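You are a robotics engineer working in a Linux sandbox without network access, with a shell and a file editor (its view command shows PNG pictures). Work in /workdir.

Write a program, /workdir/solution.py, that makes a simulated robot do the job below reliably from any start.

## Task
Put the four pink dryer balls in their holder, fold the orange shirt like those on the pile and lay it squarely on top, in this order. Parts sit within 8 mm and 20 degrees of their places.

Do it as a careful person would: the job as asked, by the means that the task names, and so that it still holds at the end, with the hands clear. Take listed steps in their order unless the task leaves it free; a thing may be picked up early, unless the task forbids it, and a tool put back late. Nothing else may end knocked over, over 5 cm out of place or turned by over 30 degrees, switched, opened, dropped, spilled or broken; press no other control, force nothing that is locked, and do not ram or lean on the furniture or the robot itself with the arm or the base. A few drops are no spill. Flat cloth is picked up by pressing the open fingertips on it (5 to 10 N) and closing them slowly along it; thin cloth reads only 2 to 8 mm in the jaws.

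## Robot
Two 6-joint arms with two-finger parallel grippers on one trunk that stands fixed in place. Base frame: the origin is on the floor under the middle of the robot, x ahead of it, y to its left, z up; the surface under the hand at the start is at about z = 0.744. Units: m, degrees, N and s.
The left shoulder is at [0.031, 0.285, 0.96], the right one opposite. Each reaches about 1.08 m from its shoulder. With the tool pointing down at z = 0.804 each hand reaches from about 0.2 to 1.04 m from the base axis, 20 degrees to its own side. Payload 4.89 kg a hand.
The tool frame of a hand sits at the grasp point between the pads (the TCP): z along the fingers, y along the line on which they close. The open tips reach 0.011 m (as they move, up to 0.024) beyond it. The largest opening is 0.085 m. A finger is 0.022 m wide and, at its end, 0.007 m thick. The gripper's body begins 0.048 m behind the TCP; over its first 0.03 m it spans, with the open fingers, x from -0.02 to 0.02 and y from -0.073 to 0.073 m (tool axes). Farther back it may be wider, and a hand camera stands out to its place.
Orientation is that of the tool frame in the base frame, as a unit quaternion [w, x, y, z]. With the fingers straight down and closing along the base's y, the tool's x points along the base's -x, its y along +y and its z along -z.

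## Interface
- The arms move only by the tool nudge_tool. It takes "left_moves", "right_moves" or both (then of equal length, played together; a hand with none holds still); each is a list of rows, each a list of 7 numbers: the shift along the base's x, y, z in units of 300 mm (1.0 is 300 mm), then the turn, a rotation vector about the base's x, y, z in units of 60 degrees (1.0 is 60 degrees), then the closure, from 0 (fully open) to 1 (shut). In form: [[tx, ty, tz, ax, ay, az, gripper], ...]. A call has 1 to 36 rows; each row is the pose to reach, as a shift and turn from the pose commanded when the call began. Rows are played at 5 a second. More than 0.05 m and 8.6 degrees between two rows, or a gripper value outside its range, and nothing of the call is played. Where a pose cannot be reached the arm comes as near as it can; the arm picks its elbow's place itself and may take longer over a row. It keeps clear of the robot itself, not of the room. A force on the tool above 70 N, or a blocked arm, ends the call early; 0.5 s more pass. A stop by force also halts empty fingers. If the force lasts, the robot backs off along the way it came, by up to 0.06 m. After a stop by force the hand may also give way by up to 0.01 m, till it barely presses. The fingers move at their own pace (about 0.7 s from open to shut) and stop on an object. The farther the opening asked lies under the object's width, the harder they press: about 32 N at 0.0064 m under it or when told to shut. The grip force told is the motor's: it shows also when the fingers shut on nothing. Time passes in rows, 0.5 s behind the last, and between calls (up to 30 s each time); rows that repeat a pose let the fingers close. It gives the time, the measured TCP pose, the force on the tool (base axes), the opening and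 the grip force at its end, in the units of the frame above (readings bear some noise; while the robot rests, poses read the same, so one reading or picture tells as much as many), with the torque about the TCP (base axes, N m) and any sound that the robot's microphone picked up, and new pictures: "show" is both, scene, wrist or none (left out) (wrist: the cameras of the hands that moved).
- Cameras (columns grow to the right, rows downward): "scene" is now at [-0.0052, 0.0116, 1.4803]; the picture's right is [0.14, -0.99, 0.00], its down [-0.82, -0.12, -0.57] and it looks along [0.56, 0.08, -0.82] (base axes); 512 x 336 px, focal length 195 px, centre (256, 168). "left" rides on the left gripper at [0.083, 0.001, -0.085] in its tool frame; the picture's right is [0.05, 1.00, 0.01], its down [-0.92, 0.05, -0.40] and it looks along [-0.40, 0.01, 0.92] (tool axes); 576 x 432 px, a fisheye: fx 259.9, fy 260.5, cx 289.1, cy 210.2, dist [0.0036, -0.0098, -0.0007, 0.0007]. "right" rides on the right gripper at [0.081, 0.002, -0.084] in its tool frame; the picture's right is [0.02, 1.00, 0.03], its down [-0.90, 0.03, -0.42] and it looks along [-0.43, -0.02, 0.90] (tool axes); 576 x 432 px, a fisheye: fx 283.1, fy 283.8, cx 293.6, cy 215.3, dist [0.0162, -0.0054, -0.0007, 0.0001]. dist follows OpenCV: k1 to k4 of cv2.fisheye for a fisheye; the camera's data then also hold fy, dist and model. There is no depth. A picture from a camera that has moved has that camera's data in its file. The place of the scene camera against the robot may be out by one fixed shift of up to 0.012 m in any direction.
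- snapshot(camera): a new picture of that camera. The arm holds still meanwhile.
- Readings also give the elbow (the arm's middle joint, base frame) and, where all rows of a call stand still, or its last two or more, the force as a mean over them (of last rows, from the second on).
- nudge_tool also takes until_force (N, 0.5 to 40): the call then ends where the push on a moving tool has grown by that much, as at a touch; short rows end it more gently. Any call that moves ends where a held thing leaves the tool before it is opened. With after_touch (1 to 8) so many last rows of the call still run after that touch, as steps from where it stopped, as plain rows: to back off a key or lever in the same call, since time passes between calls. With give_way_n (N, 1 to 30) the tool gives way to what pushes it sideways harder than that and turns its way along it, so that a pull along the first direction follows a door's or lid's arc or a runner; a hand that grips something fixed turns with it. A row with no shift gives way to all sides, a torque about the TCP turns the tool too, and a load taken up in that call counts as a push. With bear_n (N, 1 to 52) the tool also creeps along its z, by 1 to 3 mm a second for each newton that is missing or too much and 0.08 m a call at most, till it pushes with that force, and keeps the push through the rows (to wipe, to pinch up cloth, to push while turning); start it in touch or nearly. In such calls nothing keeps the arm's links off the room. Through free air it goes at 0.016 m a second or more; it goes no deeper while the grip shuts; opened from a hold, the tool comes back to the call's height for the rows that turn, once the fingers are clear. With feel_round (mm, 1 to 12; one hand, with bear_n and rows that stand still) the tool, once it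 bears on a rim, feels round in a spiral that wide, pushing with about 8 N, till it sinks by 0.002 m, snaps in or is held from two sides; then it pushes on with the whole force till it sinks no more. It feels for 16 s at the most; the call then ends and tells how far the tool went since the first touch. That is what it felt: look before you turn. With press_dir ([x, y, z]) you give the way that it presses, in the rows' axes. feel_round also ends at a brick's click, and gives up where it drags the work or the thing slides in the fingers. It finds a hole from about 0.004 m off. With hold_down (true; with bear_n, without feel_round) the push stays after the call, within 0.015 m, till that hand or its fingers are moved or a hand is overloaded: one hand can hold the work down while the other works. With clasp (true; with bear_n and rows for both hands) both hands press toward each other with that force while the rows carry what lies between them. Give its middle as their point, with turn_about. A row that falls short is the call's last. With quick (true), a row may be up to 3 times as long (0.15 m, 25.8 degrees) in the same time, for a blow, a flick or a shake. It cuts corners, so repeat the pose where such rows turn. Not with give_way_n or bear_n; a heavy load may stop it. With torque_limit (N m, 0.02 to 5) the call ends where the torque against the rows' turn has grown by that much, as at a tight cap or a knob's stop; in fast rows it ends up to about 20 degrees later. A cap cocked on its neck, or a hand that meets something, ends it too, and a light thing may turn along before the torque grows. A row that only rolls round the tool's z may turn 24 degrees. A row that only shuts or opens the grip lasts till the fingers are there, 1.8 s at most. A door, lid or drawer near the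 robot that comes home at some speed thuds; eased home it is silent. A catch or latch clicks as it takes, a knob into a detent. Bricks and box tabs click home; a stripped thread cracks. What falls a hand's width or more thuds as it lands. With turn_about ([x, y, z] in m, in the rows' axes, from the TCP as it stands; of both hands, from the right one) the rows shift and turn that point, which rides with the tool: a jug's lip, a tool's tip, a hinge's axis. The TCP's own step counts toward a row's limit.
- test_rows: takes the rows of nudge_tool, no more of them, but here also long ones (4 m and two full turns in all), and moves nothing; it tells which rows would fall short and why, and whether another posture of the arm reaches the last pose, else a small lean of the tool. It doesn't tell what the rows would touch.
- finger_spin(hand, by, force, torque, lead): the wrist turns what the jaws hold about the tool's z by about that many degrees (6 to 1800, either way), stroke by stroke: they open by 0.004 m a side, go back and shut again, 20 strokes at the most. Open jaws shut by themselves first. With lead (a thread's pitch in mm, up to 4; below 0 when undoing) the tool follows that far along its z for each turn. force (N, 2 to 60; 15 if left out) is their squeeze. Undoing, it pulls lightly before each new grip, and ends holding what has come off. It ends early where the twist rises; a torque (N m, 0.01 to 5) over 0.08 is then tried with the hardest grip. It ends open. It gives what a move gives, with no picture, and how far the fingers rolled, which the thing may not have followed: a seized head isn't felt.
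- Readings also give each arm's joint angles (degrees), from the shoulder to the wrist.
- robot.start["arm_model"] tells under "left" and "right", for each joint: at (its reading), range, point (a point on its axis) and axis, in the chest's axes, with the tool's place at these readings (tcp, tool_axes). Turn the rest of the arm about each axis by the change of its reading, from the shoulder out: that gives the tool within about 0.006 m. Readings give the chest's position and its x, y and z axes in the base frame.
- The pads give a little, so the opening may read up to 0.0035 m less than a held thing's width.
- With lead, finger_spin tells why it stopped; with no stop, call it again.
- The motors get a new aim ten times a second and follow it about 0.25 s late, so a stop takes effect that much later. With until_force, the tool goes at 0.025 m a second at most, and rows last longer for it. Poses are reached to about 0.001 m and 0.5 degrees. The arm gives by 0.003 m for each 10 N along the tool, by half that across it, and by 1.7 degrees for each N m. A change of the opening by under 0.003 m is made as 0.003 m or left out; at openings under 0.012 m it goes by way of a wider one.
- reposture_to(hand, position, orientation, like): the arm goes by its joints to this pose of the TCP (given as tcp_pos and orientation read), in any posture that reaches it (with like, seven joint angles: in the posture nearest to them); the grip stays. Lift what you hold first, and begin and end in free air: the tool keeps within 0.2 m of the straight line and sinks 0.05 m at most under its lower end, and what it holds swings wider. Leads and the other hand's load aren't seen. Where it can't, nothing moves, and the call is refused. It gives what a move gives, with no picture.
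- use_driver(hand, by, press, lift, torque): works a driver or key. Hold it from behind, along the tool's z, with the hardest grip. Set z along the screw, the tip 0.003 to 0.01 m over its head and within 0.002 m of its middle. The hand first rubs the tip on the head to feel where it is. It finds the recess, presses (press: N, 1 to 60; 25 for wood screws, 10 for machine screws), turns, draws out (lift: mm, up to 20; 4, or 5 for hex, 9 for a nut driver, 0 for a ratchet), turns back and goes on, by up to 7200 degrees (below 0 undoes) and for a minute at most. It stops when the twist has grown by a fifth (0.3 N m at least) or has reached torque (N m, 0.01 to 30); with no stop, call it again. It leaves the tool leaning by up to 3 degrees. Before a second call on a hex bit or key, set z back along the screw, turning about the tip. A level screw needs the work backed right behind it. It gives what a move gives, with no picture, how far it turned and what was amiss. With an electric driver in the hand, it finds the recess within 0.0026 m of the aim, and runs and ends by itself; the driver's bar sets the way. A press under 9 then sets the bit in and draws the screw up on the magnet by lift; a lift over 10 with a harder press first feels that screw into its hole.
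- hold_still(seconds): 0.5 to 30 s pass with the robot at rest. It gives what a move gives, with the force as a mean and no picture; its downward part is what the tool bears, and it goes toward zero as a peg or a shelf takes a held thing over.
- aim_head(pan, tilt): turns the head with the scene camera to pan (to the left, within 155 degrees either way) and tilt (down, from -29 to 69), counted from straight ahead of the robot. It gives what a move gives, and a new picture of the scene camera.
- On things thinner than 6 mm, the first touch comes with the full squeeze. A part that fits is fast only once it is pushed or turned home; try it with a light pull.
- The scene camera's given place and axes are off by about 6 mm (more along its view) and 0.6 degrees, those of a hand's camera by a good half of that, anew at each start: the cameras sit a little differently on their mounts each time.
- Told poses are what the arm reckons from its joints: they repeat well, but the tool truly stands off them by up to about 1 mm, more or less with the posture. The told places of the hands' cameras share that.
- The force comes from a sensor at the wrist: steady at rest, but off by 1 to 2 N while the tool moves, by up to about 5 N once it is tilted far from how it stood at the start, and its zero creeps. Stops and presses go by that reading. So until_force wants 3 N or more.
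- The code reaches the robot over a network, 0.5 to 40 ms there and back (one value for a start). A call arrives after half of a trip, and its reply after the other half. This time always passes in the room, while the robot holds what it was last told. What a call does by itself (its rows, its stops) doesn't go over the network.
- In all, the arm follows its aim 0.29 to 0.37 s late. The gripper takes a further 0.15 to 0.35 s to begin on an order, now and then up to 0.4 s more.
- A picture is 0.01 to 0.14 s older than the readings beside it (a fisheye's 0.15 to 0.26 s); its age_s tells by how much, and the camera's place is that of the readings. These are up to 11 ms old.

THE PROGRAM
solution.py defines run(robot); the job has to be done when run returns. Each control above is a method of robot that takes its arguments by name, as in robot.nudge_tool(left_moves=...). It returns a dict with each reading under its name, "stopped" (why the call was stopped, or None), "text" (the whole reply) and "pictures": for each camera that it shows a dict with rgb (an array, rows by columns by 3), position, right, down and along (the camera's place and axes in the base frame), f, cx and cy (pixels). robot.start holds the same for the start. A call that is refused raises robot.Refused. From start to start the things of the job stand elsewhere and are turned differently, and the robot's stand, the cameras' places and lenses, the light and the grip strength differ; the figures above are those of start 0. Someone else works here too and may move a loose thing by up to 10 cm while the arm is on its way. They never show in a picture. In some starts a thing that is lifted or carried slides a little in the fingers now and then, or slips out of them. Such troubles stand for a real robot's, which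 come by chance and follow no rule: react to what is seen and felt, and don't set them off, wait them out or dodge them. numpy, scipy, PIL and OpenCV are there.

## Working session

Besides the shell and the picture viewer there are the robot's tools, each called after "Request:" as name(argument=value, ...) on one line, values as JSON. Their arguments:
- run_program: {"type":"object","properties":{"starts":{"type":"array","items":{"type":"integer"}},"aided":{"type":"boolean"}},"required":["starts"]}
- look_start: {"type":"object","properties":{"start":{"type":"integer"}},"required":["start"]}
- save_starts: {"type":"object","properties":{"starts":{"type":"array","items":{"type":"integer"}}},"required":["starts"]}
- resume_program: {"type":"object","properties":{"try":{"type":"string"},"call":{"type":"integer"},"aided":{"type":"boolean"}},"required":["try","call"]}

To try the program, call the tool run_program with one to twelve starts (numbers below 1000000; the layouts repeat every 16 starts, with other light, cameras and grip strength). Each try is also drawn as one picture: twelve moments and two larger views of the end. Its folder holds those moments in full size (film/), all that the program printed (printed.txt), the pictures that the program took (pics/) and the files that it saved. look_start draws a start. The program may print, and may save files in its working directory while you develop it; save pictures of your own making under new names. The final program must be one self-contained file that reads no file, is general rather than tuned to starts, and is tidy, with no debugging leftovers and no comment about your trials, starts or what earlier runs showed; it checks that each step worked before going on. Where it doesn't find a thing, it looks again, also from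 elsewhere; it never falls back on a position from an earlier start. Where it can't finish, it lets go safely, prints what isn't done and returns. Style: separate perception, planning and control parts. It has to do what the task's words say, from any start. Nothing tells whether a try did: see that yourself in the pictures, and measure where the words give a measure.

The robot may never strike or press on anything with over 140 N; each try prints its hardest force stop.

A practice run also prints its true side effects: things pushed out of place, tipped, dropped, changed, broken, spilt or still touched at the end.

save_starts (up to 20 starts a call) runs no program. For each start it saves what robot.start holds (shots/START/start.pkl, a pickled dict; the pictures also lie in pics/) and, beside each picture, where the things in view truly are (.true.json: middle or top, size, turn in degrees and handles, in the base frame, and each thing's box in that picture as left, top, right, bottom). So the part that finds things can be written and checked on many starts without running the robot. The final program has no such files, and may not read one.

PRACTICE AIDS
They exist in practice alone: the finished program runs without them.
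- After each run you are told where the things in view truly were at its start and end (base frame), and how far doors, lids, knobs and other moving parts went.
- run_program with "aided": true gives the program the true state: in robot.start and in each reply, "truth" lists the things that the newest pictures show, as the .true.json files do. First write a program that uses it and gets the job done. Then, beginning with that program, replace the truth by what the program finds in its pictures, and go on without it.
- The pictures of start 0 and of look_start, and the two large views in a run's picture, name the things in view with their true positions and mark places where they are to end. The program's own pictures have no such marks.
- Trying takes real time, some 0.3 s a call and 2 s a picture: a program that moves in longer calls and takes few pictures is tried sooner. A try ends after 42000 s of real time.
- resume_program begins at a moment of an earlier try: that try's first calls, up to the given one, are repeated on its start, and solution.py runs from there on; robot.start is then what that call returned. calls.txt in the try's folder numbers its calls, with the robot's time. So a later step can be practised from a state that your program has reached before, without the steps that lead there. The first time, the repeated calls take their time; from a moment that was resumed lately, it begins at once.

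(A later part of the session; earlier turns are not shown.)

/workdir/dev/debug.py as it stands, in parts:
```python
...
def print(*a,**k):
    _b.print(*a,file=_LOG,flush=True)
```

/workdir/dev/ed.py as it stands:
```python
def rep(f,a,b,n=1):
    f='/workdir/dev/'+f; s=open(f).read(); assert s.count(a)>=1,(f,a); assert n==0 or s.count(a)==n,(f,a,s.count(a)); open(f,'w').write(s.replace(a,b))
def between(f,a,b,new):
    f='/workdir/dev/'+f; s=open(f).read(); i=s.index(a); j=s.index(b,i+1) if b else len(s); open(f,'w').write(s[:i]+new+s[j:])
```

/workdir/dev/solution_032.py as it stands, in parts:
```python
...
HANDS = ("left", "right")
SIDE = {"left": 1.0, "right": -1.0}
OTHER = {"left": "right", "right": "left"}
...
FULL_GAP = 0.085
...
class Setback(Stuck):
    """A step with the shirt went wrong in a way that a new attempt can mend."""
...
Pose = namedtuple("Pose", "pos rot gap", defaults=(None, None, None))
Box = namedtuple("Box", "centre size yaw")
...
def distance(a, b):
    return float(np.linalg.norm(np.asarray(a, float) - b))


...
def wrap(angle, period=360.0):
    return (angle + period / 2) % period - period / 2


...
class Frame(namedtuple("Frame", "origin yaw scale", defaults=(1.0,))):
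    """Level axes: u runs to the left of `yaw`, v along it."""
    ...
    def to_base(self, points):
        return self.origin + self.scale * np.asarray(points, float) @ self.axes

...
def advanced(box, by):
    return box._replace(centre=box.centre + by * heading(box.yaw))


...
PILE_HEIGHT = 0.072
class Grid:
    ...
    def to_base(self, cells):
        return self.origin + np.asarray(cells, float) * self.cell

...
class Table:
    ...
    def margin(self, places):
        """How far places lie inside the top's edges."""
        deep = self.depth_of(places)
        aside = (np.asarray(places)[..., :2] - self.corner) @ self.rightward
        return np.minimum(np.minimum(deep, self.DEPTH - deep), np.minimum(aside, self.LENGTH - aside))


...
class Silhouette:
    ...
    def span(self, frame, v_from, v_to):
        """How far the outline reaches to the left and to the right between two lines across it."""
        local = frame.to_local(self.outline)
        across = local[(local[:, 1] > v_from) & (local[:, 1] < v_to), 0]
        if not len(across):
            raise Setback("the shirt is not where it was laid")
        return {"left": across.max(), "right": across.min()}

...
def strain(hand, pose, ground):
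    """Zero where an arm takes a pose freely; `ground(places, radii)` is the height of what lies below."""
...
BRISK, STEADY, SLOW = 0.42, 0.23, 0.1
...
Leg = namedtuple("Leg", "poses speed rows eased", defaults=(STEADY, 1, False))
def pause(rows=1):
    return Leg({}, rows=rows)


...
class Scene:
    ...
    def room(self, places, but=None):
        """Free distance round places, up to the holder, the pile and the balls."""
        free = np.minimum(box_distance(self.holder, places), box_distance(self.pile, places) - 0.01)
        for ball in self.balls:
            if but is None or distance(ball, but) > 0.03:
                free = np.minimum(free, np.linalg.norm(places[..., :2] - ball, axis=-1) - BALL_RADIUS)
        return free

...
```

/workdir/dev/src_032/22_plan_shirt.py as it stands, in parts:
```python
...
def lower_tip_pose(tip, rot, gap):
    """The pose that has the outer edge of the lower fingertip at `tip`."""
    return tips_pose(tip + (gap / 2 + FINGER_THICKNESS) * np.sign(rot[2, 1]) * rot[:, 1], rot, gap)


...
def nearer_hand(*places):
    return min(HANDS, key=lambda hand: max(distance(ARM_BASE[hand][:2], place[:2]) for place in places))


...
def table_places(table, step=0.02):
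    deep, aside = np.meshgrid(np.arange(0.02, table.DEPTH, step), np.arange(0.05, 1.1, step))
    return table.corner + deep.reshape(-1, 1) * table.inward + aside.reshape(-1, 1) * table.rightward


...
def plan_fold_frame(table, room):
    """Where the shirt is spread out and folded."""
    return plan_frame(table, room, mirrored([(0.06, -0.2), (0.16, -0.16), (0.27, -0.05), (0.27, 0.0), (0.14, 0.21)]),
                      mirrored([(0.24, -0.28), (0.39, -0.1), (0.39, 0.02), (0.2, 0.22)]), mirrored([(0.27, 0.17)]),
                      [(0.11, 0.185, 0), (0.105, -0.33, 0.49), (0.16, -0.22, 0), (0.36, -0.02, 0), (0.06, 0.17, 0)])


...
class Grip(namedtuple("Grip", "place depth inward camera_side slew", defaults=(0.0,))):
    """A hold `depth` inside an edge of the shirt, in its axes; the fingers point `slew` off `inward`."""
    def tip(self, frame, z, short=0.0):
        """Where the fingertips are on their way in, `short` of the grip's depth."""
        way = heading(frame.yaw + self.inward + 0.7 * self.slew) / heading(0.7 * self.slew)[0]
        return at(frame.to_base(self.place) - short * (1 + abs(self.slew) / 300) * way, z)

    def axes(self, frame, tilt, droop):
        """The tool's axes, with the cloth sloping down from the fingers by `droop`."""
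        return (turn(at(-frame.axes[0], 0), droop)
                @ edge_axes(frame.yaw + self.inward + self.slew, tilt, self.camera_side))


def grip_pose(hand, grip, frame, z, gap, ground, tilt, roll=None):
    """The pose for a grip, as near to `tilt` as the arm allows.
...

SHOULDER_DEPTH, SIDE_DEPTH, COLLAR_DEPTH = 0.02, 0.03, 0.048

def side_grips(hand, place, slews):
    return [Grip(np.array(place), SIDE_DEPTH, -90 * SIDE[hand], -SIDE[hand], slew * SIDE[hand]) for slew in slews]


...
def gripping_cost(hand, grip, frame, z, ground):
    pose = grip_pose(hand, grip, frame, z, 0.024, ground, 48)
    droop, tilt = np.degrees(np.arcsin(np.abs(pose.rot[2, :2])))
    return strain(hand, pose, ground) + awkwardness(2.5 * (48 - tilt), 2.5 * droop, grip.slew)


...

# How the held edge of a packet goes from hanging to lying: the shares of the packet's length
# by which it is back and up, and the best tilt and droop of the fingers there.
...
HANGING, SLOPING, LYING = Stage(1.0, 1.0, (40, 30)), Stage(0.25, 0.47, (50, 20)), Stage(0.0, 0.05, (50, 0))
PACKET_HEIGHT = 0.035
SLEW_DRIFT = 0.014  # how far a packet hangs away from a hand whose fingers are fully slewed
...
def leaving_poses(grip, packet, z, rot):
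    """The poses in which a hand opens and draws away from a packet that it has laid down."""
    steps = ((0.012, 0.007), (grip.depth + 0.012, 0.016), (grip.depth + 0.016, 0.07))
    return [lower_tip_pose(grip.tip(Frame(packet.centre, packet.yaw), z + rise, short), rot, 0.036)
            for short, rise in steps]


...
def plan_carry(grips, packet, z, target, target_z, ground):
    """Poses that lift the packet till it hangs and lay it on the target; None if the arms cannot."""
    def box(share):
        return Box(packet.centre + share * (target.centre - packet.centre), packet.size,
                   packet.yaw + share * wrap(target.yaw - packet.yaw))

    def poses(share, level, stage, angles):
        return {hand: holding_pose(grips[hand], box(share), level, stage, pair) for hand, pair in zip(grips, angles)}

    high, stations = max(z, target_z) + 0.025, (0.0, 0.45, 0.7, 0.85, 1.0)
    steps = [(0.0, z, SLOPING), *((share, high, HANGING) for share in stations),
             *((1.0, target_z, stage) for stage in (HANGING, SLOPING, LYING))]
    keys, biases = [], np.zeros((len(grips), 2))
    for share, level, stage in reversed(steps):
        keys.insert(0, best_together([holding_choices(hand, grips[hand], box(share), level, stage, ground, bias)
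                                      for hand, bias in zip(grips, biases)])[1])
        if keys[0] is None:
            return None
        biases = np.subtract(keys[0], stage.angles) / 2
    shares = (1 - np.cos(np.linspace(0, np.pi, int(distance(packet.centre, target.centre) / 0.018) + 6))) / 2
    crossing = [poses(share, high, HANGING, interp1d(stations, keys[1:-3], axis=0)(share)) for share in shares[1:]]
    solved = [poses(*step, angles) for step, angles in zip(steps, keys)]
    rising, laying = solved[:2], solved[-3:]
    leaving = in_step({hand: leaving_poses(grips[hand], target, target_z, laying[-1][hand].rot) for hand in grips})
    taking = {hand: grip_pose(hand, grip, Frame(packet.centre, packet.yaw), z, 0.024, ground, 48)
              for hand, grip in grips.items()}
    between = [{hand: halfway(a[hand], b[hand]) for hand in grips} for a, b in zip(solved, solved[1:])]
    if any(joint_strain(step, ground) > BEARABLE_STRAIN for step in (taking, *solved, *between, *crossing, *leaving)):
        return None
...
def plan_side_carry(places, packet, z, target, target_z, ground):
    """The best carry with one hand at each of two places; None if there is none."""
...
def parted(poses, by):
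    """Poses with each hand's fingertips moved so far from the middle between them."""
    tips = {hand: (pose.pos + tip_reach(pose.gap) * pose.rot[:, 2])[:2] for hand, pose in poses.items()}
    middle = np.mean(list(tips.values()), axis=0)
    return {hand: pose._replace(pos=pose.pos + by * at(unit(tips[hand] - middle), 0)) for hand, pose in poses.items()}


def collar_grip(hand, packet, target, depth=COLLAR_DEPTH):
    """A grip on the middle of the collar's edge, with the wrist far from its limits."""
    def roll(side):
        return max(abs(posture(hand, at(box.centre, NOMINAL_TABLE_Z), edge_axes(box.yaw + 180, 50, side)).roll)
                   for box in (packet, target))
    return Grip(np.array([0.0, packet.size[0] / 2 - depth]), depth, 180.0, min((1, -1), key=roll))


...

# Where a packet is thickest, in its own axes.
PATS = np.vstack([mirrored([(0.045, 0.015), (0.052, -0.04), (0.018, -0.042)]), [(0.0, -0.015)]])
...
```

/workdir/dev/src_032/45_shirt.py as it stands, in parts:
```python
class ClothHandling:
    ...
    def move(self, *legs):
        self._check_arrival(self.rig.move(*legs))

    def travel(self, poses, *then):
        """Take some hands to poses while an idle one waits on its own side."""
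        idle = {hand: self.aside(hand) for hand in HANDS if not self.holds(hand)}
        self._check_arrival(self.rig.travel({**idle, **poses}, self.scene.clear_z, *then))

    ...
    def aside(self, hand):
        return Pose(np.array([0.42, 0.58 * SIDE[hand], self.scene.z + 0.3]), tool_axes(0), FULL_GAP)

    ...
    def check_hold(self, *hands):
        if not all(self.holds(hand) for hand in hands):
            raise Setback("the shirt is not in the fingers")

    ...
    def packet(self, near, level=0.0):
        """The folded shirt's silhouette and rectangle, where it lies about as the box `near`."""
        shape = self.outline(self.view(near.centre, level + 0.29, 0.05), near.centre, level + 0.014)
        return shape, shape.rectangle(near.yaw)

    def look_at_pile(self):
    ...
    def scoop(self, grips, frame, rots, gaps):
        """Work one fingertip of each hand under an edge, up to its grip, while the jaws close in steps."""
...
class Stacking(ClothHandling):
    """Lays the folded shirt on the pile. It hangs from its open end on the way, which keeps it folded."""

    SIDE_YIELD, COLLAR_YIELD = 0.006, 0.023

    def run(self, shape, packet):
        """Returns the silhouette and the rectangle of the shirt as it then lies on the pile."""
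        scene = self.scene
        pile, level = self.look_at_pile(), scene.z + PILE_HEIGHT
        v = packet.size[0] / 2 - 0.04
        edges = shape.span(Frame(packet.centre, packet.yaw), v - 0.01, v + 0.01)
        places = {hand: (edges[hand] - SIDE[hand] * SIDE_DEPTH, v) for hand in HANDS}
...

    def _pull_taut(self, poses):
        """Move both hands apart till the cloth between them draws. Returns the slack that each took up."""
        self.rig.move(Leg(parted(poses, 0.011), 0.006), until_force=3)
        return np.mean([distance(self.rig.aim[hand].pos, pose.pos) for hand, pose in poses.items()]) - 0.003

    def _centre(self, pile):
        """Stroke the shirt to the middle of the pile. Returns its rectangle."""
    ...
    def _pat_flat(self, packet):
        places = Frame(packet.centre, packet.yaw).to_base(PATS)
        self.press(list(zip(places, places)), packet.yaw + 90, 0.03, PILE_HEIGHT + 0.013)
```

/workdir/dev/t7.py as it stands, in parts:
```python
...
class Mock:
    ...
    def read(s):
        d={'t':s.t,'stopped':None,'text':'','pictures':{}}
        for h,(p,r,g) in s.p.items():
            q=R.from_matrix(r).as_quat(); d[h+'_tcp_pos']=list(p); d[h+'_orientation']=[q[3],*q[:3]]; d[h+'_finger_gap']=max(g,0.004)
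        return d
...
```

```bash
cd /workdir/dev && ls /workdir/runs | tail -20; cat /workdir/runs/037_*/printed.txt | head -40; cat /workdir/runs/037_*/log.txt 2>/dev/null | cut -c1-260 | head -60; cat lay.py; cat util.py
```

```text
029_start68
030_start68
031_start68
032_start100
032_start101
032_start102
032_start103
032_start104
032_start108
032_start109
032_start110
032_start111
032_start112
032_start113
032_start115
033_start113
034_start113
035_start113
036_start113
037_start113
   > rectangle ((0.711,-0.243),(0.174,0.170),-33.432)
   > collar_grip ((0.000,0.033),0.054,180.000,1,0.000)
   > carry {right:((0.000,0.033),0.054,180.000,1,0.000)} [[[70.0, 0.0]], [[60.0, 0.0]], [[50.0, 0.0]]]
Grip(place=array([0.05480337, 0.04220565]), depth=0.03, inward=-90.0, camera_side=-1.0, slew=20.0) Grip(place=array([0.        , 0.03320565]), depth=0.054, inward=180.0, camera_side=1, slew=0.0) [np.float64(0.0059671377154394654), np.float64(0.0416799361523740
[2] scoop<_scoop<_try rows=16q dt=4.4 t=354.3 real=4 cpu=0.4 l:[0.785,-0.203,0.779] F[-0.9,2.9,-5.5] g82.1 r:[0.42,-0.58,1.036] F[0.4,0.6,-0.1] g85.1 
[3] scoop<_scoop<_try rows=2 dt=1.7 t=356.0 real=7 l:[0.784,-0.205,0.776] F[-0.7,2.9,-5.6] g60.0 
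[4] scoop<_scoop<_try rows=2 dt=1.5 t=357.5 real=18 l:[0.78,-0.21,0.772] F[-0.7,2.7,-5.0] g42.0 
[5] scoop<_scoop<_try rows=2 dt=1.5 t=359.0 real=31 l:[0.778,-0.215,0.766] F[-0.4,3.8,-3.8] g23.6 
[6] scoop<_scoop<_try rows=1 dt=5.7 t=364.7 real=99 l:[0.778,-0.215,0.766] F[-0.9,3.5,-5.5] g6.8 
[7] _scoop<_try<_lab rows=3 dt=1.3 t=366.0 real=116 l:[0.778,-0.216,0.81] F[-1.1,2.4,-6.9] g6.8 
[8] _scoop<_try<_lab rows=11q dt=3.2 t=369.2 real=156 r:[0.774,-0.285,0.782] F[-1.1,0.1,-0.6] g85.1 
[10] _scoop<_try<_lab rows=6 dt=1.9 t=371.1 real=184 r:[0.721,-0.249,0.783] F[-0.1,-0.1,-0.7] g85.1 
[12] _scoop<_try<_lab rows=11 dt=3.0 t=374.1 real=223 l:[0.794,-0.172,0.84] F[-0.8,2.2,-6.4] g35.5 
[13] _scoop<_try<_lab rows=3 dt=1.9 t=376.0 real=242 r:[0.732,-0.256,0.777] F[-0.6,0.6,-1.0] g60.4 
[14] _scoop<_try<_lab rows=3 dt=6.1 t=382.1 real=313 r:[0.742,-0.263,0.77] F[-0.5,0.3,-0.1] g30.4 
[15] _scoop<_try<_lab rows=1 dt=2.8 t=384.9 real=350 r:[0.742,-0.263,0.77] F[-0.6,0.4,-0.4] g7.2 
[16] _scoop<_try<_lab rows=11q dt=3.0 t=387.9 real=395 l:[0.419,0.58,1.036] F[0.4,-0.4,-0.5] g85.1 
[18] _try<_lab<run rows=13 dt=3.4 t=391.3 real=447 r:[0.676,-0.219,0.973] F[-1.2,0.0,-2.1] g6.8 
[19] _try<_lab<run rows=36 dt=7.9 t=399.2 real=557 r:[0.268,-0.688,0.972] F[-1.3,0.4,-2.4] g6.8 
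[20] _try<_lab<run rows=6 dt=1.9 t=401.1 real=582 r:[0.253,-0.706,0.972] F[-1.3,0.4,-2.5] g6.8 
WATCH (-110, np.float64(0.32000000000000006))
[21] _try<_lab<run rows=16q dt=4.0 t=405.1 real=633 l:[0.34,-0.548,0.934] F[-1.1,3.2,-7.0] g85.1 
[23] _try<_lab<run rows=2 dt=1.2 t=406.3 real=649 r:[0.253,-0.706,0.947] F[-2.0,0.2,-2.2] g6.8 
[26] _try<_lab<run rows=7 dt=2.2 t=408.5 real=686 r:[0.288,-0.772,0.886] F[-1.8,-0.2,-1.6] g6.8 
[29] _try<_lab<run rows=4 dt=1.6 t=410.1 real=717 r:[0.295,-0.785,0.839] F[-1.5,0.4,0.6] g6.8 
[32] _try<_lab<run rows=10 dt=2.8 t=412.9 real=748 r:[0.322,-0.837,0.912] F[-1.1,0.4,-2.2] g35.5 
[34] view<packet<_report rows=16q dt=4.0 t=416.9 real=752 l:[0.42,0.58,1.036] F[0.5,-0.6,0.4] g85.1 r:[0.283,-0.792,1.005] F[0.2,0.4,0.2] g85.1 
   > rectangle ((0.275,-0.744),(0.154,0.166),-66.052)
LOOK laid 35 (0.002,0.007) (0.154,0.166) skew -3.9 (-0.086,-0.073) (0.089,0.094) fill 0.83 true (0.005,-0.002) top 0.052 pile (0.001,0.005) [[-75.0, -66.0], [77.0, -62.0], [67.0, 77.0], [-66.0, 70.0]]
[36] view<packet<_lab rows=3 dt=1.4 t=418.3 real=753 l:[0.42,0.58,1.036] F[0.6,-0.5,0.4] g85.1 r:[0.283,-0.793,1.005] F[0.4,0.4,-0.2] g85.1 
   > rectangle ((0.276,-0.744),(0.154,0.166),-66.221)
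[38] press<_pat_flat<_lab rows=36q dt=8.1 t=426.4 real=823 l:[0.42,0.58,1.036] F[0.5,-0.2,-0.5] g85.1 r:[0.276,-0.698,0.893] F[0.1,0.1,-0.2] g30.0 
[39] press<_pat_flat<_lab rows=36 dt=7.9 t=434.3 real=891 l:[0.42,0.58,1.036] F[0.3,-0.1,0.1] g85.1 r:[0.27,-0.73,0.857] F[0.8,0.6,1.0] g30.0 
[40] press<_pat_flat<_lab rows=6 dt=1.9 t=436.2 real=911 l:[0.42,0.58,1.036] F[0.1,0.4,0.1] g85.1 r:[0.27,-0.73,0.893] F[0.2,0.6,-0.2] g30.0 
[41] view<packet<_report rows=8q dt=2.3 t=438.5 real=912 l:[0.42,0.58,1.036] F[0.4,0.6,0.2] g85.1 r:[0.283,-0.793,1.005] F[0.1,1.3,-0.1] g85.1 
   > rectangle ((0.278,-0.742),(0.155,0.163),-64.297)
LOOK patted 42 (0.005,0.006) (0.155,0.163) skew -2.2 (-0.081,-0.073) (0.088,0.092) fill 0.87 true (0.007,-0.003) top 0.037 pile (0.003,0.005) [[-72.0, -68.0], [79.0, -66.0], [77.0, 77.0], [-69.0, 72.0]]
import glob,os; from util import *; from lib import *
def layouts():
    L={}
    for r in sorted(glob.glob('/workdir/runs/00[567]_*')):
        if os.path.exists(r+'/scene.pkl'): L[int(r.split('start')[1])]=scene(r.split('/')[-1])
    for s,sc in L.items():
        t=max([t for t in truth(s) if 'folded' in t['name']],key=lambda t:t['centre'][2]); c=np.array(t['corners'])[:,:2]
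        n=[yaw_of((c[i]+c[(i+1)%4])/2-c.mean(0)) for i in range(4)]
        P=sorted([np.array(t['centre']) for t in truth(s) if 'folded' in t['name']],key=lambda p:-p[2]); known=yaw_of(P[1]-P[0])-82
        sc.pile=Box(c.mean(0),np.array([.172,.172]),min(n,key=lambda a:abs(wrap(a-known))))
    return dict(sorted(L.items()))
if __name__=='__main__':
  for s,sc in layouts().items():
    P=Frame(sc.pile.centre,sc.pile.yaw)
    print(s,sc.pile.centre.round(2),'yaw',round(P.yaw),'tab',round(sc.table.yaw),*[f"{h[0]} out={outward_yaw(h,P.origin):.0f} abc="+str([round(distance(ARM_BASE[h][:2],P.to_base([SIDE[h]*.065,v])),3) for v in(-.06,0,.05)]) for h in HANDS],'holder',P.to_local(sc.holder.centre).round(2))
  for z in(0.075,0.15,0.25):
    print(z,[(l,max([round(r,3) for r in np.arange(.8,1.2,.005) if reaches('left',*tips_pose(at(ARM_BASE['left'][:2]+r*heading(-60),.74+z),tool_axes(outward_yaw('left',ARM_BASE['left'][:2]+r*heading(-60)),l),0)[:2],0.006)]).item()) for l in(20,30,40,50,60,70)])
import json,numpy as np,pickle
from PIL import Image
def load(path):
    path=path.replace('.png','')
    d=json.load(open(path+'.json')); d['rgb']=np.array(Image.open(path+'.png').convert('RGB')); return d
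def truth(s):
    T={}
    for c in ['scene','left','right']:
        for t in json.load(open(f'/workdir/shots/{s}/pics/000_{c}.true.json'))['things']: T[(t['name'],tuple(t['centre']))]=t
    return list(T.values())
def start(s): return pickle.load(open(f'/workdir/shots/{s}/start.pkl','rb'))
def grid(ims,cols,out='/workdir/pics/m.png'):
    h=max(i.shape[0] for i in ims);w=max(i.shape[1] for i in ims)
    M=np.zeros(((len(ims)+cols-1)//cols*h,cols*w,3),np.uint8)
    for k,i in enumerate(ims):
        if i.ndim==2: i=np.dstack([i]*3)
        M[k//cols*h:k//cols*h+i.shape[0],k%cols*w:k%cols*w+i.shape[1]]=i
    Image.fromarray(M).save(out)
import glob
def pk(run,pat='*'):
    return sorted(glob.glob(f'/workdir/runs/{run}/v{pat}.pkl'))
def pv(f): return pickle.load(open(f,'rb'))
def label(im,t):
    import cv2
    im=np.ascontiguousarray(im).copy(); cv2.putText(im,t,(3,14),0,.45,(0,0,0),3); cv2.putText(im,t,(3,14),0,.45,(255,255,0),1); return im
def up(im): return np.ascontiguousarray(np.swapaxes(im,0,1)[::-1,::-1])
def scene(run):
    import lib
    sc=lib.Scene(None); d=pickle.load(open(f'/workdir/runs/{run}/scene.pkl','rb')); sc.__dict__.update(d)
    sc.table=lib.Table(d['table']['corner'],d['table']['yaw'],d['table']['z']); sc.holder=lib.Box(*d['holder']); sc.pile=lib.Box(*d['pile']); return sc
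def shirt(d):
    r=[t for t in d['truth'] or [] if 'orange' in t['name']]; return r[0] if r else None
def inframe(v,F,z,u0,u1,v0,v1,cell,lines=0.05):
    "picture in the shirt's axes: hem up, +u left"
    import cv2
    U,V=np.meshgrid(np.arange(u1,u0,-cell),np.arange(v1,v0,-cell)); P=F._replace(scale=1).to_base(np.dstack([U,V]))
    im=cv2.remap(v.rgb,v.project(np.dstack([P,np.full(U.shape,z)])).astype(np.float32),None,cv2.INTER_CUBIC)
    im=np.clip(im*(225/max(np.percentile(im[...,0],60),40)),0,255).astype(np.uint8)
    px=lambda p:np.round((np.array([u1,v1])-p)/cell).astype(int)
    if lines:
        for a in np.arange(-.5,.5,lines):
            for b in np.arange(-.5,.5,lines): cv2.circle(im,tuple(px(np.array([a,b])).tolist()),2 if abs(a)<1e-6 or abs(b)<1e-6 else 1,(0,0,255),-1)
    return im,px
def views(r): return [f for f in pk(r) if 'scene' not in f and pv(f)['who'].startswith('view<')]
```

```bash
cd /workdir/dev && cat t33.py; echo ----; cat t32.py; echo ----; cat debug.py; echo ---; cat lint.py
```

```text
import sys; from util import *; import lib
exec(open('lib.py').read()); exec(open('exp/one.py').read()); exec(open(f'exp/e38.py').read())
sc=scene('028_start97'); v=View(load('../runs/032_start113/pics/188_right')); sh=Silhouette(v,sc.table,v.pos[:2],sc.z+.014)
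packet=sh.rectangle(-45); _poses(sc,packet,_plan(sc,packet)[0])
F,lg,rot,up,down,R=_poses(sc,packet,_plan(sc,packet)[0])
for tilt in (48,52,58):
    print(tilt,[round(strain('right',r,sc.ground),3) for r in (R(.062,.04,.085,tilt),R(.062,0,.085,tilt),R(0,0,.085,tilt))])
for v in (.047,.03,.015):
  for slew in (0,20,40):
    for h in (.04,.055):
        g=side_grips('left',(packet.size[1]/2-SIDE_DEPTH,v),[slew])[0]; rot=grip_pose('left',g,F,sc.z,.024,sc.ground,48).rot
        up=lower_tip_pose(g.tip(F,sc.z+h,-.005),rot,.008)
        A=arm_spheres('left',up); B=arm_spheres('right',R(0,0,.085,50)); D=cdist(A[:,:3],B[:,:3])-A[:,3:]-B[:,3]
        print(v,slew,h,round(strain('left',up,sc.ground),3),np.degrees(np.arcsin(rot[2,1::-1])).round(),round(D.min(),3),np.unravel_index(D.argmin(),D.shape),len(A))
----
"upright virtual pinhole views toward the shirt"
import cv2,sys,glob,os; from util import *; from lib import *
ims=[]
for r in sys.argv[1:]:
  r=glob.glob(f'/workdir/runs/{r}_*')[0].split('/')[-1]; sc=scene(r); t=None
  for f in pk(r):
    d=pv(f); t=shirt(d) or t; v=View(d['pic']); c=np.array(t['centre']); a=unit(c-v.pos); D=distance(c,v.pos)
    if a[2]<-.9 and D>.2:
        on=distance(c[:2],sc.pile.centre)<.1
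        F=Frame(sc.pile.centre,sc.pile.yaw) if on else Frame(c[:2],yaw_of(np.subtract(t['neck'],c)))
        im,_=inframe(v,F,sc.z+.014+.073*on,-.13,.13,-.13,.13,.26/320,0)
    else:
        if D<.22 and os.environ.get('NEAR')=='0': continue
        R=unit(np.cross(a,UP)); W=np.cross(a,R); s=np.linspace(-.14,.14,320)
        P=c+s[None,:,None]*R+s[:,None,None]*W
        im=cv2.remap(v.rgb,v.project(P).astype(np.float32),None,cv2.INTER_CUBIC); im=np.clip(im*(235/np.percentile(im,97)),0,255).astype(np.uint8)
    ims.append(label(im[:320,:320],r[:3]+' '+os.path.basename(f)[:-4]))
grid(ims,5)
----
# ---- development logging (not part of the final program)
import time as _time, pickle as _pickle, sys as _sys
_T0=_time.time()
class _Spy:
    def __init__(s,r):
        s._r=r; s.n=0; s.start=r.start; s.Refused=r.Refused; s.truth=r.start.get('truth'); s.t=r.start.get('t',0); s.log=[]; s.shirt=None; s.cpu=_time.process_time()
    def __getattr__(s,name):
        f=getattr(s._r,name)
        def g(**kw):
            cpu=_time.process_time()-s.cpu
            if _time.time()>_DEADLINE: raise SystemExit('development deadline')
            r=f(**kw); s.n+=1
            fr=_sys._getframe(1); who=[]
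            while fr and len(who)<3:
                if fr.f_code.co_name not in('_play','move','<genexpr>','<listcomp>','look','travel','_go','g'): who.append(fr.f_code.co_name)
                fr=fr.f_back
            who='<'.join(who)
            if 't' in r:
                hs=[h for h in HANDS if h+'_moves' in kw]
                print(f"[{s.n}] {who} rows={len(kw[hs[0]+'_moves']) if hs else name}{'q' if kw.get('quick') else ''} dt={r['t']-s.t:.1f} t={r['t']:.1f} real={_time.time()-_T0:.0f}"+(f" cpu={cpu:.1f}" if cpu>.15 else ''),
                      *[f"{h[0]}:{np.round(r[h+'_tcp_pos'],3).tolist()} F{r[h+'_wrist_force']} g{r[h+'_finger_gap']*1000:.1f}".replace(', ',',') for h in hs], 'STOP '+str(r['stopped']) if r['stopped'] else '',flush=True)
                extra=[l for l in r['text'].split('\n') if not l.startswith(('t:','left_','right_','chest','head pan','left joints','right joints'))]
                if extra: print('     TEXT',' | '.join(extra)[:400])
                s.t=r['t']
            if r.get('truth'):
                s.truth=r['truth']
                for t in s.truth:
                    if 'orange' in t['name']: s.shirt=t
            for c,p in (r.get('pictures') or {}).items():
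                _pickle.dump({'pic':p,'truth':r.get('truth'),'who':who},open(f'v{s.n:03d}_{c}.pkl','wb'))
            s.cpu=_time.process_time()
            return r
        return g
def _shirt(robot,tag=''):
    robot.snapshot(camera='scene'); t=robot.shirt
    if t: print('   SHIRT',tag,robot.n,{k:t.get(k) for k in('centre','top_z','own_corners','neck','lies_open')},flush=True)
    return t
import builtins as _b
_LOG=open('log.txt','w')
def print(*a,**k):
    _b.print(*a,file=_LOG,flush=True)
---
import ast,re,collections
s=open('/workdir/solution.py').read(); T=ast.parse(s); W=collections.Counter(re.findall(r'\w+',s))
for n in ast.walk(T):
    if isinstance(n,(ast.FunctionDef,ast.ClassDef)) and W[n.name]<2 and not n.name.startswith('__'): print('unused def',n.name)
    if isinstance(n,ast.alias) and W[n.asname or n.name]<2: print('unused import',n.name)
    if isinstance(n,ast.Attribute) and isinstance(n.ctx,ast.Store) and not any(isinstance(m,ast.Attribute) and m.attr==n.attr and isinstance(m.ctx,ast.Load) for m in ast.walk(T)): print('unused attr',n.attr)
    if isinstance(n,ast.FunctionDef):
        loads={m.id for m in ast.walk(n) if isinstance(m,ast.Name) and isinstance(m.ctx,ast.Load)}
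        for x in {m.id for m in ast.walk(n) if isinstance(m,ast.Name) and isinstance(m.ctx,ast.Store)}|{a.arg for a in n.args.args}:
            if x not in loads and x not in('_','self'): print('unused local',n.name,x)
for w,c in W.items():
    if w.isupper() and len(w)>2 and c<2: print('unused const',w)
import builtins
defs={n.name for n in ast.walk(T) if isinstance(n,(ast.FunctionDef,ast.ClassDef))}|{n.id for n in ast.walk(T) if isinstance(n,ast.Name) and isinstance(n.ctx,ast.Store)}|{n.arg for n in ast.walk(T) if isinstance(n,ast.arg)}|{n.asname or n.name for n in ast.walk(T) if isinstance(n,ast.alias)}|set(dir(builtins))
print('undefined',{n.id for n in ast.walk(T) if isinstance(n,ast.Name)}-defs)
L=s.split('\n')
for i,l in enumerate(L):
    if len(l)>120: print(i+1,len(l),l)
    if re.match(r'(def|class) ',l) and L[i-2:i]!=['',''] and not L[i-1].startswith(('#','@')): print('blank lines',i+1,l)
    if l and L[i-3:i]==['','','']: print('3 blanks',i+1)
```

```bash
cd /workdir/dev && python3 t33.py; python3 lay.py 2>&1 | head -18
```

```text
Grip(place=array([0.05474278, 0.04201198]), depth=0.03, inward=-90.0, camera_side=-1.0, slew=20.0) Grip(place=array([0.        , 0.03301198]), depth=0.054, inward=180.0, camera_side=1, slew=0.0) [np.float64(0.0060185574047823785), np.float64(0.04172834715977722), np.float64(0.03075856678534468), 0.0, np.float64(0.01660984100840948), np.float64(0.010022857338928891)]
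Grip(place=array([0.05474278, 0.04201198]), depth=0.03, inward=-90.0, camera_side=-1.0, slew=20.0) Grip(place=array([0.        , 0.03301198]), depth=0.054, inward=180.0, camera_side=1, slew=0.0) [np.float64(0.0060185574047823785), np.float64(0.04172834715977722), np.float64(0.03075856678534468), 0.0, np.float64(0.01660984100840948), np.float64(0.010022857338928891)]
48 [0.0, 0.0, 0.0]
52 [0.0, 0.0, 0.0]
58 [np.float64(0.021), np.float64(0.019), 0.0]
0.047 0 0.04 0.0 [-46. -15.] -0.004 (np.int64(26), np.int64(25)) 28
0.047 0 0.055 0.0 [-46. -15.] -0.009 (np.int64(26), np.int64(25)) 28
0.047 20 0.04 0.0 [-48.   0.] -0.005 (np.int64(26), np.int64(25)) 28
0.047 20 0.055 0.0 [-48.   0.] -0.011 (np.int64(26), np.int64(25)) 28
0.047 40 0.04 0.0 [-48.   0.] -0.006 (np.int64(26), np.int64(25)) 28
0.047 40 0.055 0.0 [-48.   0.] -0.012 (np.int64(26), np.int64(25)) 28
0.03 0 0.04 0.0 [-47. -10.] 0.004 (np.int64(26), np.int64(25)) 28
0.03 0 0.055 0.0 [-47. -10.] -0.0 (np.int64(26), np.int64(25)) 28
0.03 20 0.04 0.0 [-48.   0.] 0.003 (np.int64(26), np.int64(25)) 28
0.03 20 0.055 0.0 [-48.   0.] -0.002 (np.int64(26), np.int64(25)) 28
0.03 40 0.04 0.0 [-48.   0.] 0.002 (np.int64(26), np.int64(25)) 28
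0.03 40 0.055 0.0 [-48.   0.] -0.003 (np.int64(26), np.int64(25)) 28
0.015 0 0.04 0.0 [-48.  -5.] 0.012 (np.int64(26), np.int64(25)) 28
0.015 0 0.055 0.0 [-48.  -5.] 0.008 (np.int64(26), np.int64(25)) 28
0.015 20 0.04 0.0 [-48.   0.] 0.012 (np.int64(26), np.int64(25)) 28
0.015 20 0.055 0.0 [-48.   0.] 0.008 (np.int64(26), np.int64(25)) 28
0.015 40 0.04 0.0 [-48.   0.] 0.012 (np.int64(26), np.int64(25)) 28
0.015 40 0.055 0.0 [-48.   0.] 0.007 (np.int64(26), np.int64(25)) 28
0 [ 0.49 -0.46] yaw -46 tab 4 l out=-56 abc=[0.903, 0.961, 1.01] r out=-24 abc=[0.342, 0.391, 0.433] holder [0.26 0.01]
1 [ 0.28 -0.74] yaw -66 tab -37 l out=-73 abc=[1.105, 1.164, 1.213] r out=-76 abc=[0.318, 0.378, 0.428] holder [0.41 0.16]
2 [ 0.63 -0.4 ] yaw -3 tab 8 l out=-47 abc=[0.912, 0.949, 0.982] r out=-12 abc=[0.51, 0.57, 0.62] holder [0.14 0.23]
3 [ 0.56 -0.22] yaw -63 tab 9 l out=-43 abc=[0.774, 0.831, 0.88] r out=7 abc=[0.471, 0.474, 0.482] holder [0.25 0.09]
4 [ 0.67 -0.38] yaw -56 tab 1 l out=-45 abc=[0.951, 1.01, 1.06] r out=-8 abc=[0.528, 0.558, 0.586] holder [0.29 0.11]
5 [ 0.66 -0.36] yaw -15 tab -11 l out=-45 abc=[0.897, 0.946, 0.988] r out=-7 abc=[0.524, 0.582, 0.63] holder [-0.06  0.29]
6 [ 0.39 -0.33] yaw 16 tab -2 l out=-57 abc=[0.75, 0.757, 0.765] r out=-8 abc=[0.289, 0.348, 0.397] holder [0.   0.36]
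7 [ 0.52 -0.34] yaw -57 tab 8 l out=-50 abc=[0.828, 0.888, 0.938] r out=-7 abc=[0.385, 0.408, 0.433] holder [0.21 0.05]
8 [ 0.49 -0.55] yaw 20 tab -7 l out=-59 abc=[0.989, 0.992, 0.997] r out=-34 abc=[0.445, 0.488, 0.526] holder [-0.07  0.34]
9 [ 0.62 -0.42] yaw 6 tab -10 l out=-49 abc=[0.926, 0.953, 0.978] r out=-14 abc=[0.509, 0.567, 0.616] holder [0.04 0.38]
10 [ 0.58 -0.39] yaw 27 tab 2 l out=-49 abc=[0.888, 0.892, 0.899] r out=-11 abc=[0.495, 0.546, 0.59] holder [-0.17  0.34]
11 [ 0.62 -0.42] yaw -10 tab -6 l out=-49 abc=[0.916, 0.958, 0.995] r out=-13 abc=[0.491, 0.551, 0.601] holder [-0.03  0.23]
12 [ 0.8  -0.32] yaw 83 tab 14 l out=-38 abc=[1.034, 0.995, 0.963] r out=-3 abc=[0.798, 0.809, 0.823] holder [-0.17  0.18]
13 [ 0.51 -0.5 ] yaw 33 tab -12 l out=-56 abc=[0.966, 0.956, 0.95] r out=-27 abc=[0.463, 0.501, 0.536] holder [-0.08  0.41]
14 [ 0.68 -0.33] yaw -44 tab -2 l out=-43 abc=[0.908, 0.968, 1.018] r out=-4 abc=[0.538, 0.575, 0.61] holder [0.24 0.22]
15 [ 0.64 -0.08] yaw -44 tab 0 l out=-31 abc=[0.718, 0.777, 0.826] r out=19 abc=[0.599, 0.614, 0.631] holder [0.24 0.23]
0.075 [(20, 1.0), (30, 1.035), (40, 1.065), (50, 1.085), (60, 1.09), (70, 1.09)]
0.15 [(20, 0.99), (30, 1.03), (40, 1.06), (50, 1.085), (60, 1.095), (70, 1.1)]
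```

```bash
cd /workdir/dev && cat > /tmp/ed1.py <<'EOF'
import sys; sys.path.insert(0,'/workdir/dev')
from ed import *
P='src/22_plan_shirt.py'; S='src/45_shirt.py'
rep(P,"SHOULDER_DEPTH, SIDE_DEPTH, COLLAR_DEPTH = 0.02, 0.03, 0.048","SHOULDER_DEPTH, SIDE_DEPTH, COLLAR_DEPTH = 0.02, 0.03, 0.054")
between(P,"# How the held edge of a packet goes","PACKET_HEIGHT = 0.035",'''# How the held edge of a packet goes from hanging over sloping to lying: the shares of the packet's
# length by which it is back and up, and the best tilt and droop of the fingers there.
Stage = namedtuple("Stage", "back rise angles")
IN_ONE_HAND = Stage(0.8, 1.0, (60, -10)), Stage(0.15, 0.47, (60, 0))
IN_BOTH_HANDS = Stage(1.0, 1.0, (40, 30)), Stage(0.25, 0.47, (50, 20))
LYING = Stage(0.0, 0.05, (50, 0))
''')
rep(P,'''    high, stations = max(z, target_z) + 0.025, (0.0, 0.45, 0.7, 0.85, 1.0)
    steps = [(0.0, z, SLOPING), *((share, high, HANGING) for share in stations),
             *((1.0, target_z, stage) for stage in (HANGING, SLOPING, LYING))]
''','''    hanging, sloping = IN_BOTH_HANDS if len(grips) > 1 else IN_ONE_HAND
    high, stations = max(z, target_z) + 0.025, (0.0, 0.45, 0.7, 0.85, 1.0)
    steps = [(0.0, z, sloping), *((share, high, hanging) for share in stations),
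             *((1.0, target_z, stage) for stage in (hanging, sloping, LYING))]
''')
rep(P,"poses(share, high, HANGING, interp1d","poses(share, high, hanging, interp1d")
between(P,"def collar_grip(","# Where a packet is thickest",'''def collar_grip(hand, packet):
    """A grip on the middle of the collar's edge, with the camera away from the other hand."""
    return Grip(np.array([0.0, packet.size[0] / 2 - COLLAR_DEPTH]), COLLAR_DEPTH, 180.0, -SIDE[hand])


def entering_poses(grip, packet, z):
    """The poses in which a hand comes down before the packet, reaches under it and narrows its jaws."""
    frame, before = Frame(packet.centre, packet.yaw), grip.depth + 0.01
    steps = ((before, 0.04, FULL_GAP, 52), (before, 0.001, FULL_GAP, 52), (0.0, 0.001, FULL_GAP, 52),
             (0.0, 0.001, 0.06, 50), (0.0, 0.001, 0.03, 48))
    return [lower_tip_pose(grip.tip(frame, z + height, short), grip.axes(frame, tilt, 0), gap)
            for short, height, gap, tilt in steps]


Propping = namedtuple("Propping", "grip raised lowered leaving")


def plan_propping(hand, packet, z, ground):
    """A grip on a hand's own side of the packet, and the poses that hold that side up and set it down again."""
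    frame = Frame(packet.centre, packet.yaw)
    place = SIDE[hand] * (packet.size[1] / 2 - SIDE_DEPTH), packet.size[0] / 2 - 0.045
    grip = min(side_grips(hand, place, range(-20, 61, 20)),
               key=lambda option: gripping_cost(hand, option, frame, z, ground))
    rot = grip_pose(hand, grip, frame, z, 0.024, ground, 48).rot
    raised, lowered = (lower_tip_pose(grip.tip(frame, z + height, short), rot, 0.008)._replace(gap=0.0)
                       for height, short in ((0.05, -0.006), (0.008, 0.0)))
    return Propping(grip, raised, lowered, leaving_poses(grip, packet, z, rot))


def stopovers(table, room, ground, packet, target, hand):
    """Free places on the table from which `hand` can take the packet by its collar, the best first."""
    places = table_places(table, 0.05)
    places = places[(room(places) > 0.17) & (table.margin(places) > 0.13)]
    for place in sorted(places, key=lambda place: distance(place, packet.centre)):
        box = Box(place, packet.size, packet.yaw + wrap(target.yaw - packet.yaw) / 2)
        if all(strain(hand, pose, ground) == 0 for pose in entering_poses(collar_grip(hand, box), box, table.z)):
            yield box


''')
between(S,"    SIDE_YIELD, COLLAR_YIELD","    def _pull_taut",'''    SIDE_YIELD, COLLAR_YIELD = 0.01, 0.002

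    def run(self, shape, packet):
        """Returns the silhouette and the rectangle of the shirt as it then lies on the pile."""
        pile = self.look_at_pile()
        v = packet.size[0] / 2 - 0.04
        edges = shape.span(Frame(packet.centre, packet.yaw), v - 0.01, v + 0.01)
        places = {hand: (edges[hand] - SIDE[hand] * SIDE_DEPTH, v) for hand in HANDS}
        if not self._carry_by_sides(places, packet, advanced(pile, self.SIDE_YIELD), PILE_HEIGHT):
            hand = nearer_hand(pile.centre)
            self._carry_by_collar(hand, self._hand_over(places, packet, hand), advanced(pile, self.COLLAR_YIELD))
        self._pat_flat(self._centre(pile))
        return self.packet(pile, PILE_HEIGHT)

    def _carry_by_sides(self, places, packet, target, level):
        """Lay the packet on a target with both hands. Returns whether both reach that far."""
        z = self.scene.z
        carry = plan_side_carry(places, packet, z, target, z + level, self.scene.ground)
        if carry is not None:
            self.scoop(carry.grips, Frame(packet.centre, packet.yaw), carry.rots, self.SCOOP_GAPS)
            self._carry(carry)
        return carry is not None

    def _hand_over(self, places, packet, hand):
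        """Lay the packet where the one hand that reaches the pile can take it."""
        scene = self.scene
        for box in islice(stopovers(scene.table, scene.room, scene.ground, packet, scene.pile, hand), 6):
            if self._carry_by_sides(places, packet, box, 0.0):
                return self.packet(box)[1]
        return packet

    def _carry_by_collar(self, hand, packet, target):
        """Lay the packet on the pile with one hand; the other props it up while a finger passes under it."""
        scene, helper, grip = self.scene, OTHER[hand], collar_grip(hand, packet)
        carry = plan_carry({hand: grip}, packet, scene.z, target, scene.z + PILE_HEIGHT, scene.ground)
        if carry is None:
            raise Setback("the arms find no way to the pile")
        prop = plan_propping(helper, packet, scene.z, scene.ground)
        above, before, under, *narrowing = entering_poses(grip, packet, scene.z)
        self.scoop({helper: prop.grip}, Frame(packet.centre, packet.yaw), {helper: prop.raised.rot}, self.SCOOP_GAPS)
        self.move(Leg({helper: prop.raised}, SLOW))
        self.travel({hand: above}, Leg({hand: before}, 0.07), pause(1), Leg({hand: under}, 0.06))
        self.move(Leg({helper: prop.lowered}, SLOW),
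                  *[Leg({helper: pose}, speed) for pose, speed in zip(prop.leaving, (0.02, 0.06, 0.15))])
        for pose in narrowing:
            self.move(Leg({hand: Pose(gap=pose.gap)}), Leg({hand: pose}, 0.05))
        self.move(Leg({hand: Pose(gap=0.0)}))
        self.move(Leg({helper: self.aside(helper)}, BRISK))
        self._carry(carry)

    def _carry(self, carry):
        self.move(*[Leg(poses, SLOW) for poses in carry.rising])
        slack = self._pull_taut(carry.rising[-1]) if len(carry.grips) > 1 else 0.0
        self.check_hold(*carry.grips)
        crossing, laying, (opened, withdrawn, raised) = ([parted(poses, slack) for poses in steps]
                                                         for steps in (carry.crossing, carry.laying, carry.leaving))
        self.move(*[Leg(poses) for poses in crossing], pause(1))
        self.check_hold(*carry.grips)
        self.move(*[Leg(poses, 0.08) for poses in laying])
        self.move(Leg(opened, 0.03), pause(1), Leg(withdrawn, 0.06), Leg(raised, 0.15))

''')
rep(S,"    SIDE_YIELD, COLLAR_YIELD = 0.01, 0.002\n","    SIDE_YIELD, COLLAR_YIELD = 0.01, 0.002\n    SCOOP_GAPS = (0.08, 0.06, 0.042, 0.024)\n")
EOF
python3 /tmp/ed1.py && python3 build.py final && python3 lint.py && python3 smoke.py
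cat > t34.py <<'EOF'
"stopovers, old and new, for layout 1"
import sys; from util import *; import lib; from lib import *
g={}; exec(open('solution_032.py').read(),g)
for r in ['028_start97']+[x.split('/')[-1] for x in glob.glob('/workdir/runs/0[012]*') if int(x.split('start')[1])%16==1 and glob.glob(x+'/scene.pkl')]:
    try: sc=scene(r)
    except Exception as e: print(r,e); continue
    if abs(wrap(sc.pile.yaw+62))>20: sc.pile=sc.pile._replace(yaw=-62.)
    F=plan_fold_frame(sc.table,sc.room); packet=Box(F.to_base([0,.1]),np.array([.175,.17]),F.yaw)
    print(r,packet.centre.round(3),round(packet.yaw),sc.pile.centre.round(3),round(sc.pile.yaw))
    places={h:(SIDE[h]*.055,.047) for h in HANDS}
    for name,f in (('old',g['stopovers']),('new',stopovers)):
        print('  ',name,[(b.centre.round(2).tolist(),round(b.yaw),plan_side_carry(places,packet,sc.z,b,sc.z,sc.ground) is not None,plan_carry({'right':collar_grip('right',b)},b,sc.z,sc.pile,sc.z+PILE_HEIGHT,sc.ground) is not None) for b in islice(f(sc.table,sc.room,sc.ground,packet,sc.pile,'right'),3)])
EOF
time python3 t34.py
```

```text
unused const TCP
unused const MORPH_ELLIPSE
unused const COLOR_RGB2HSV
unused const RETR_EXTERNAL
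unused const CHAIN_APPROX_NONE
unused const MORPH_BLACKHAT
undefined {'reason', 'setback'}
smoke ok
028_start97 [ 0.855 -0.213] 0 [ 0.271 -0.739] -62
   old [([0.7, -0.17], -31, True, True), ([0.67, -0.21], -31, True, True), ([0.68, -0.28], -31, True, True)]
   new [([0.67, -0.21], -31, True, True), ([0.68, -0.28], -31, True, True), ([0.69, -0.35], -31, True, True)]
005_start1 [ 0.862 -0.207] 2 [ 0.286 -0.725] -62
   old [([0.68, -0.21], -30, True, True), ([0.69, -0.28], -30, True, True), ([0.7, -0.35], -30, True, True)]
   new [([0.68, -0.21], -30, True, True), ([0.69, -0.28], -30, True, True), ([0.7, -0.35], -30, True, True)]
015_start65 [ 0.857 -0.22 ] -1 [ 0.273 -0.737] -63
   old [([0.7, -0.17], -32, True, True), ([0.67, -0.21], -32, True, True), ([0.68, -0.28], -32, True, True)]
   new [([0.7, -0.17], -32, True, True), ([0.67, -0.21], -32, True, True), ([0.68, -0.28], -32, True, True)]
014_start33 [ 0.854 -0.213] 0 [ 0.272 -0.74 ] -63
   old [([0.71, -0.24], -31, True, True), ([0.7, -0.17], -31, True, True), ([0.67, -0.21], -31, True, True)]
   new [([0.7, -0.17], -31, True, True), ([0.67, -0.21], -31, True, True), ([0.68, -0.28], -31, True, True)]
011_start1 [ 0.861 -0.208] 2 [ 0.279 -0.744] -64
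   old [([0.68, -0.21], -31, True, True), ([0.69, -0.28], -31, True, True), ([0.7, -0.35], -31, True, True)]
   new [([0.68, -0.21], -31, True, True), ([0.69, -0.28], -31, True, True), ([0.7, -0.35], -31, True, True)]
012_start17 [ 0.855 -0.218] 0 [ 0.28  -0.738] -63
   old [([0.7, -0.17], -31, True, True), ([0.67, -0.21], -31, True, True), ([0.68, -0.28], -31, True, True)]
   new [([0.7, -0.17], -31, True, True), ([0.67, -0.21], -31, True, True), ([0.68, -0.28], -31, True, True)]
006_start1 [ 0.853 -0.223] 1 [ 0.285 -0.726] -62
   old [([0.69, -0.28], -30, True, True), ([0.68, -0.21], -30, True, True), ([0.7, -0.35], -30, True, True)]
   new [([0.69, -0.28], -30, True, True), ([0.68, -0.21], -30, True, True), ([0.7, -0.35], -30, True, True)]
024_start81 [ 0.859 -0.22 ] 6 [ 0.275 -0.74 ] -63
   old [([0.67, -0.22], -29, True, True), ([0.68, -0.3], -29, True, True), ([0.64, -0.26], -29, True, True)]
   new [([0.67, -0.22], -29, True, True), ([0.68, -0.3], -29, True, True), ([0.64, -0.26], -29, True, True)]
015_start49 [ 0.883 -0.219] 18 [ 0.274 -0.74 ] -63
   old [([0.67, -0.22], -23, True, True), ([0.68, -0.29], -23, True, True), ([0.64, -0.26], -23, True, True)]
   new [([0.67, -0.22], -23, True, True), ([0.68, -0.29], -23, True, True), ([0.64, -0.26], -23, True, True)]
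028_start97 [ 0.855 -0.213] 0 [ 0.271 -0.739] -62
   old [([0.7, -0.17], -31, True, True), ([0.67, -0.21], -31, True, True), ([0.68, -0.28], -31, True, True)]
   new [([0.67, -0.21], -31, True, True), ([0.68, -0.28], -31, True, True), ([0.69, -0.35], -31, True, True)]
024_start97 [ 0.856 -0.213] 0 [ 0.271 -0.738] -62
   old [([0.7, -0.17], -31, True, True), ([0.67, -0.21], -31, True, True), ([0.68, -0.28], -31, True, True)]
   new [([0.67, -0.21], -31, True, True), ([0.68, -0.28], -31, True, True), ([0.69, -0.35], -31, True, True)]
real	2m21.520s
user	2m20.596s
sys	0m1.071s
```

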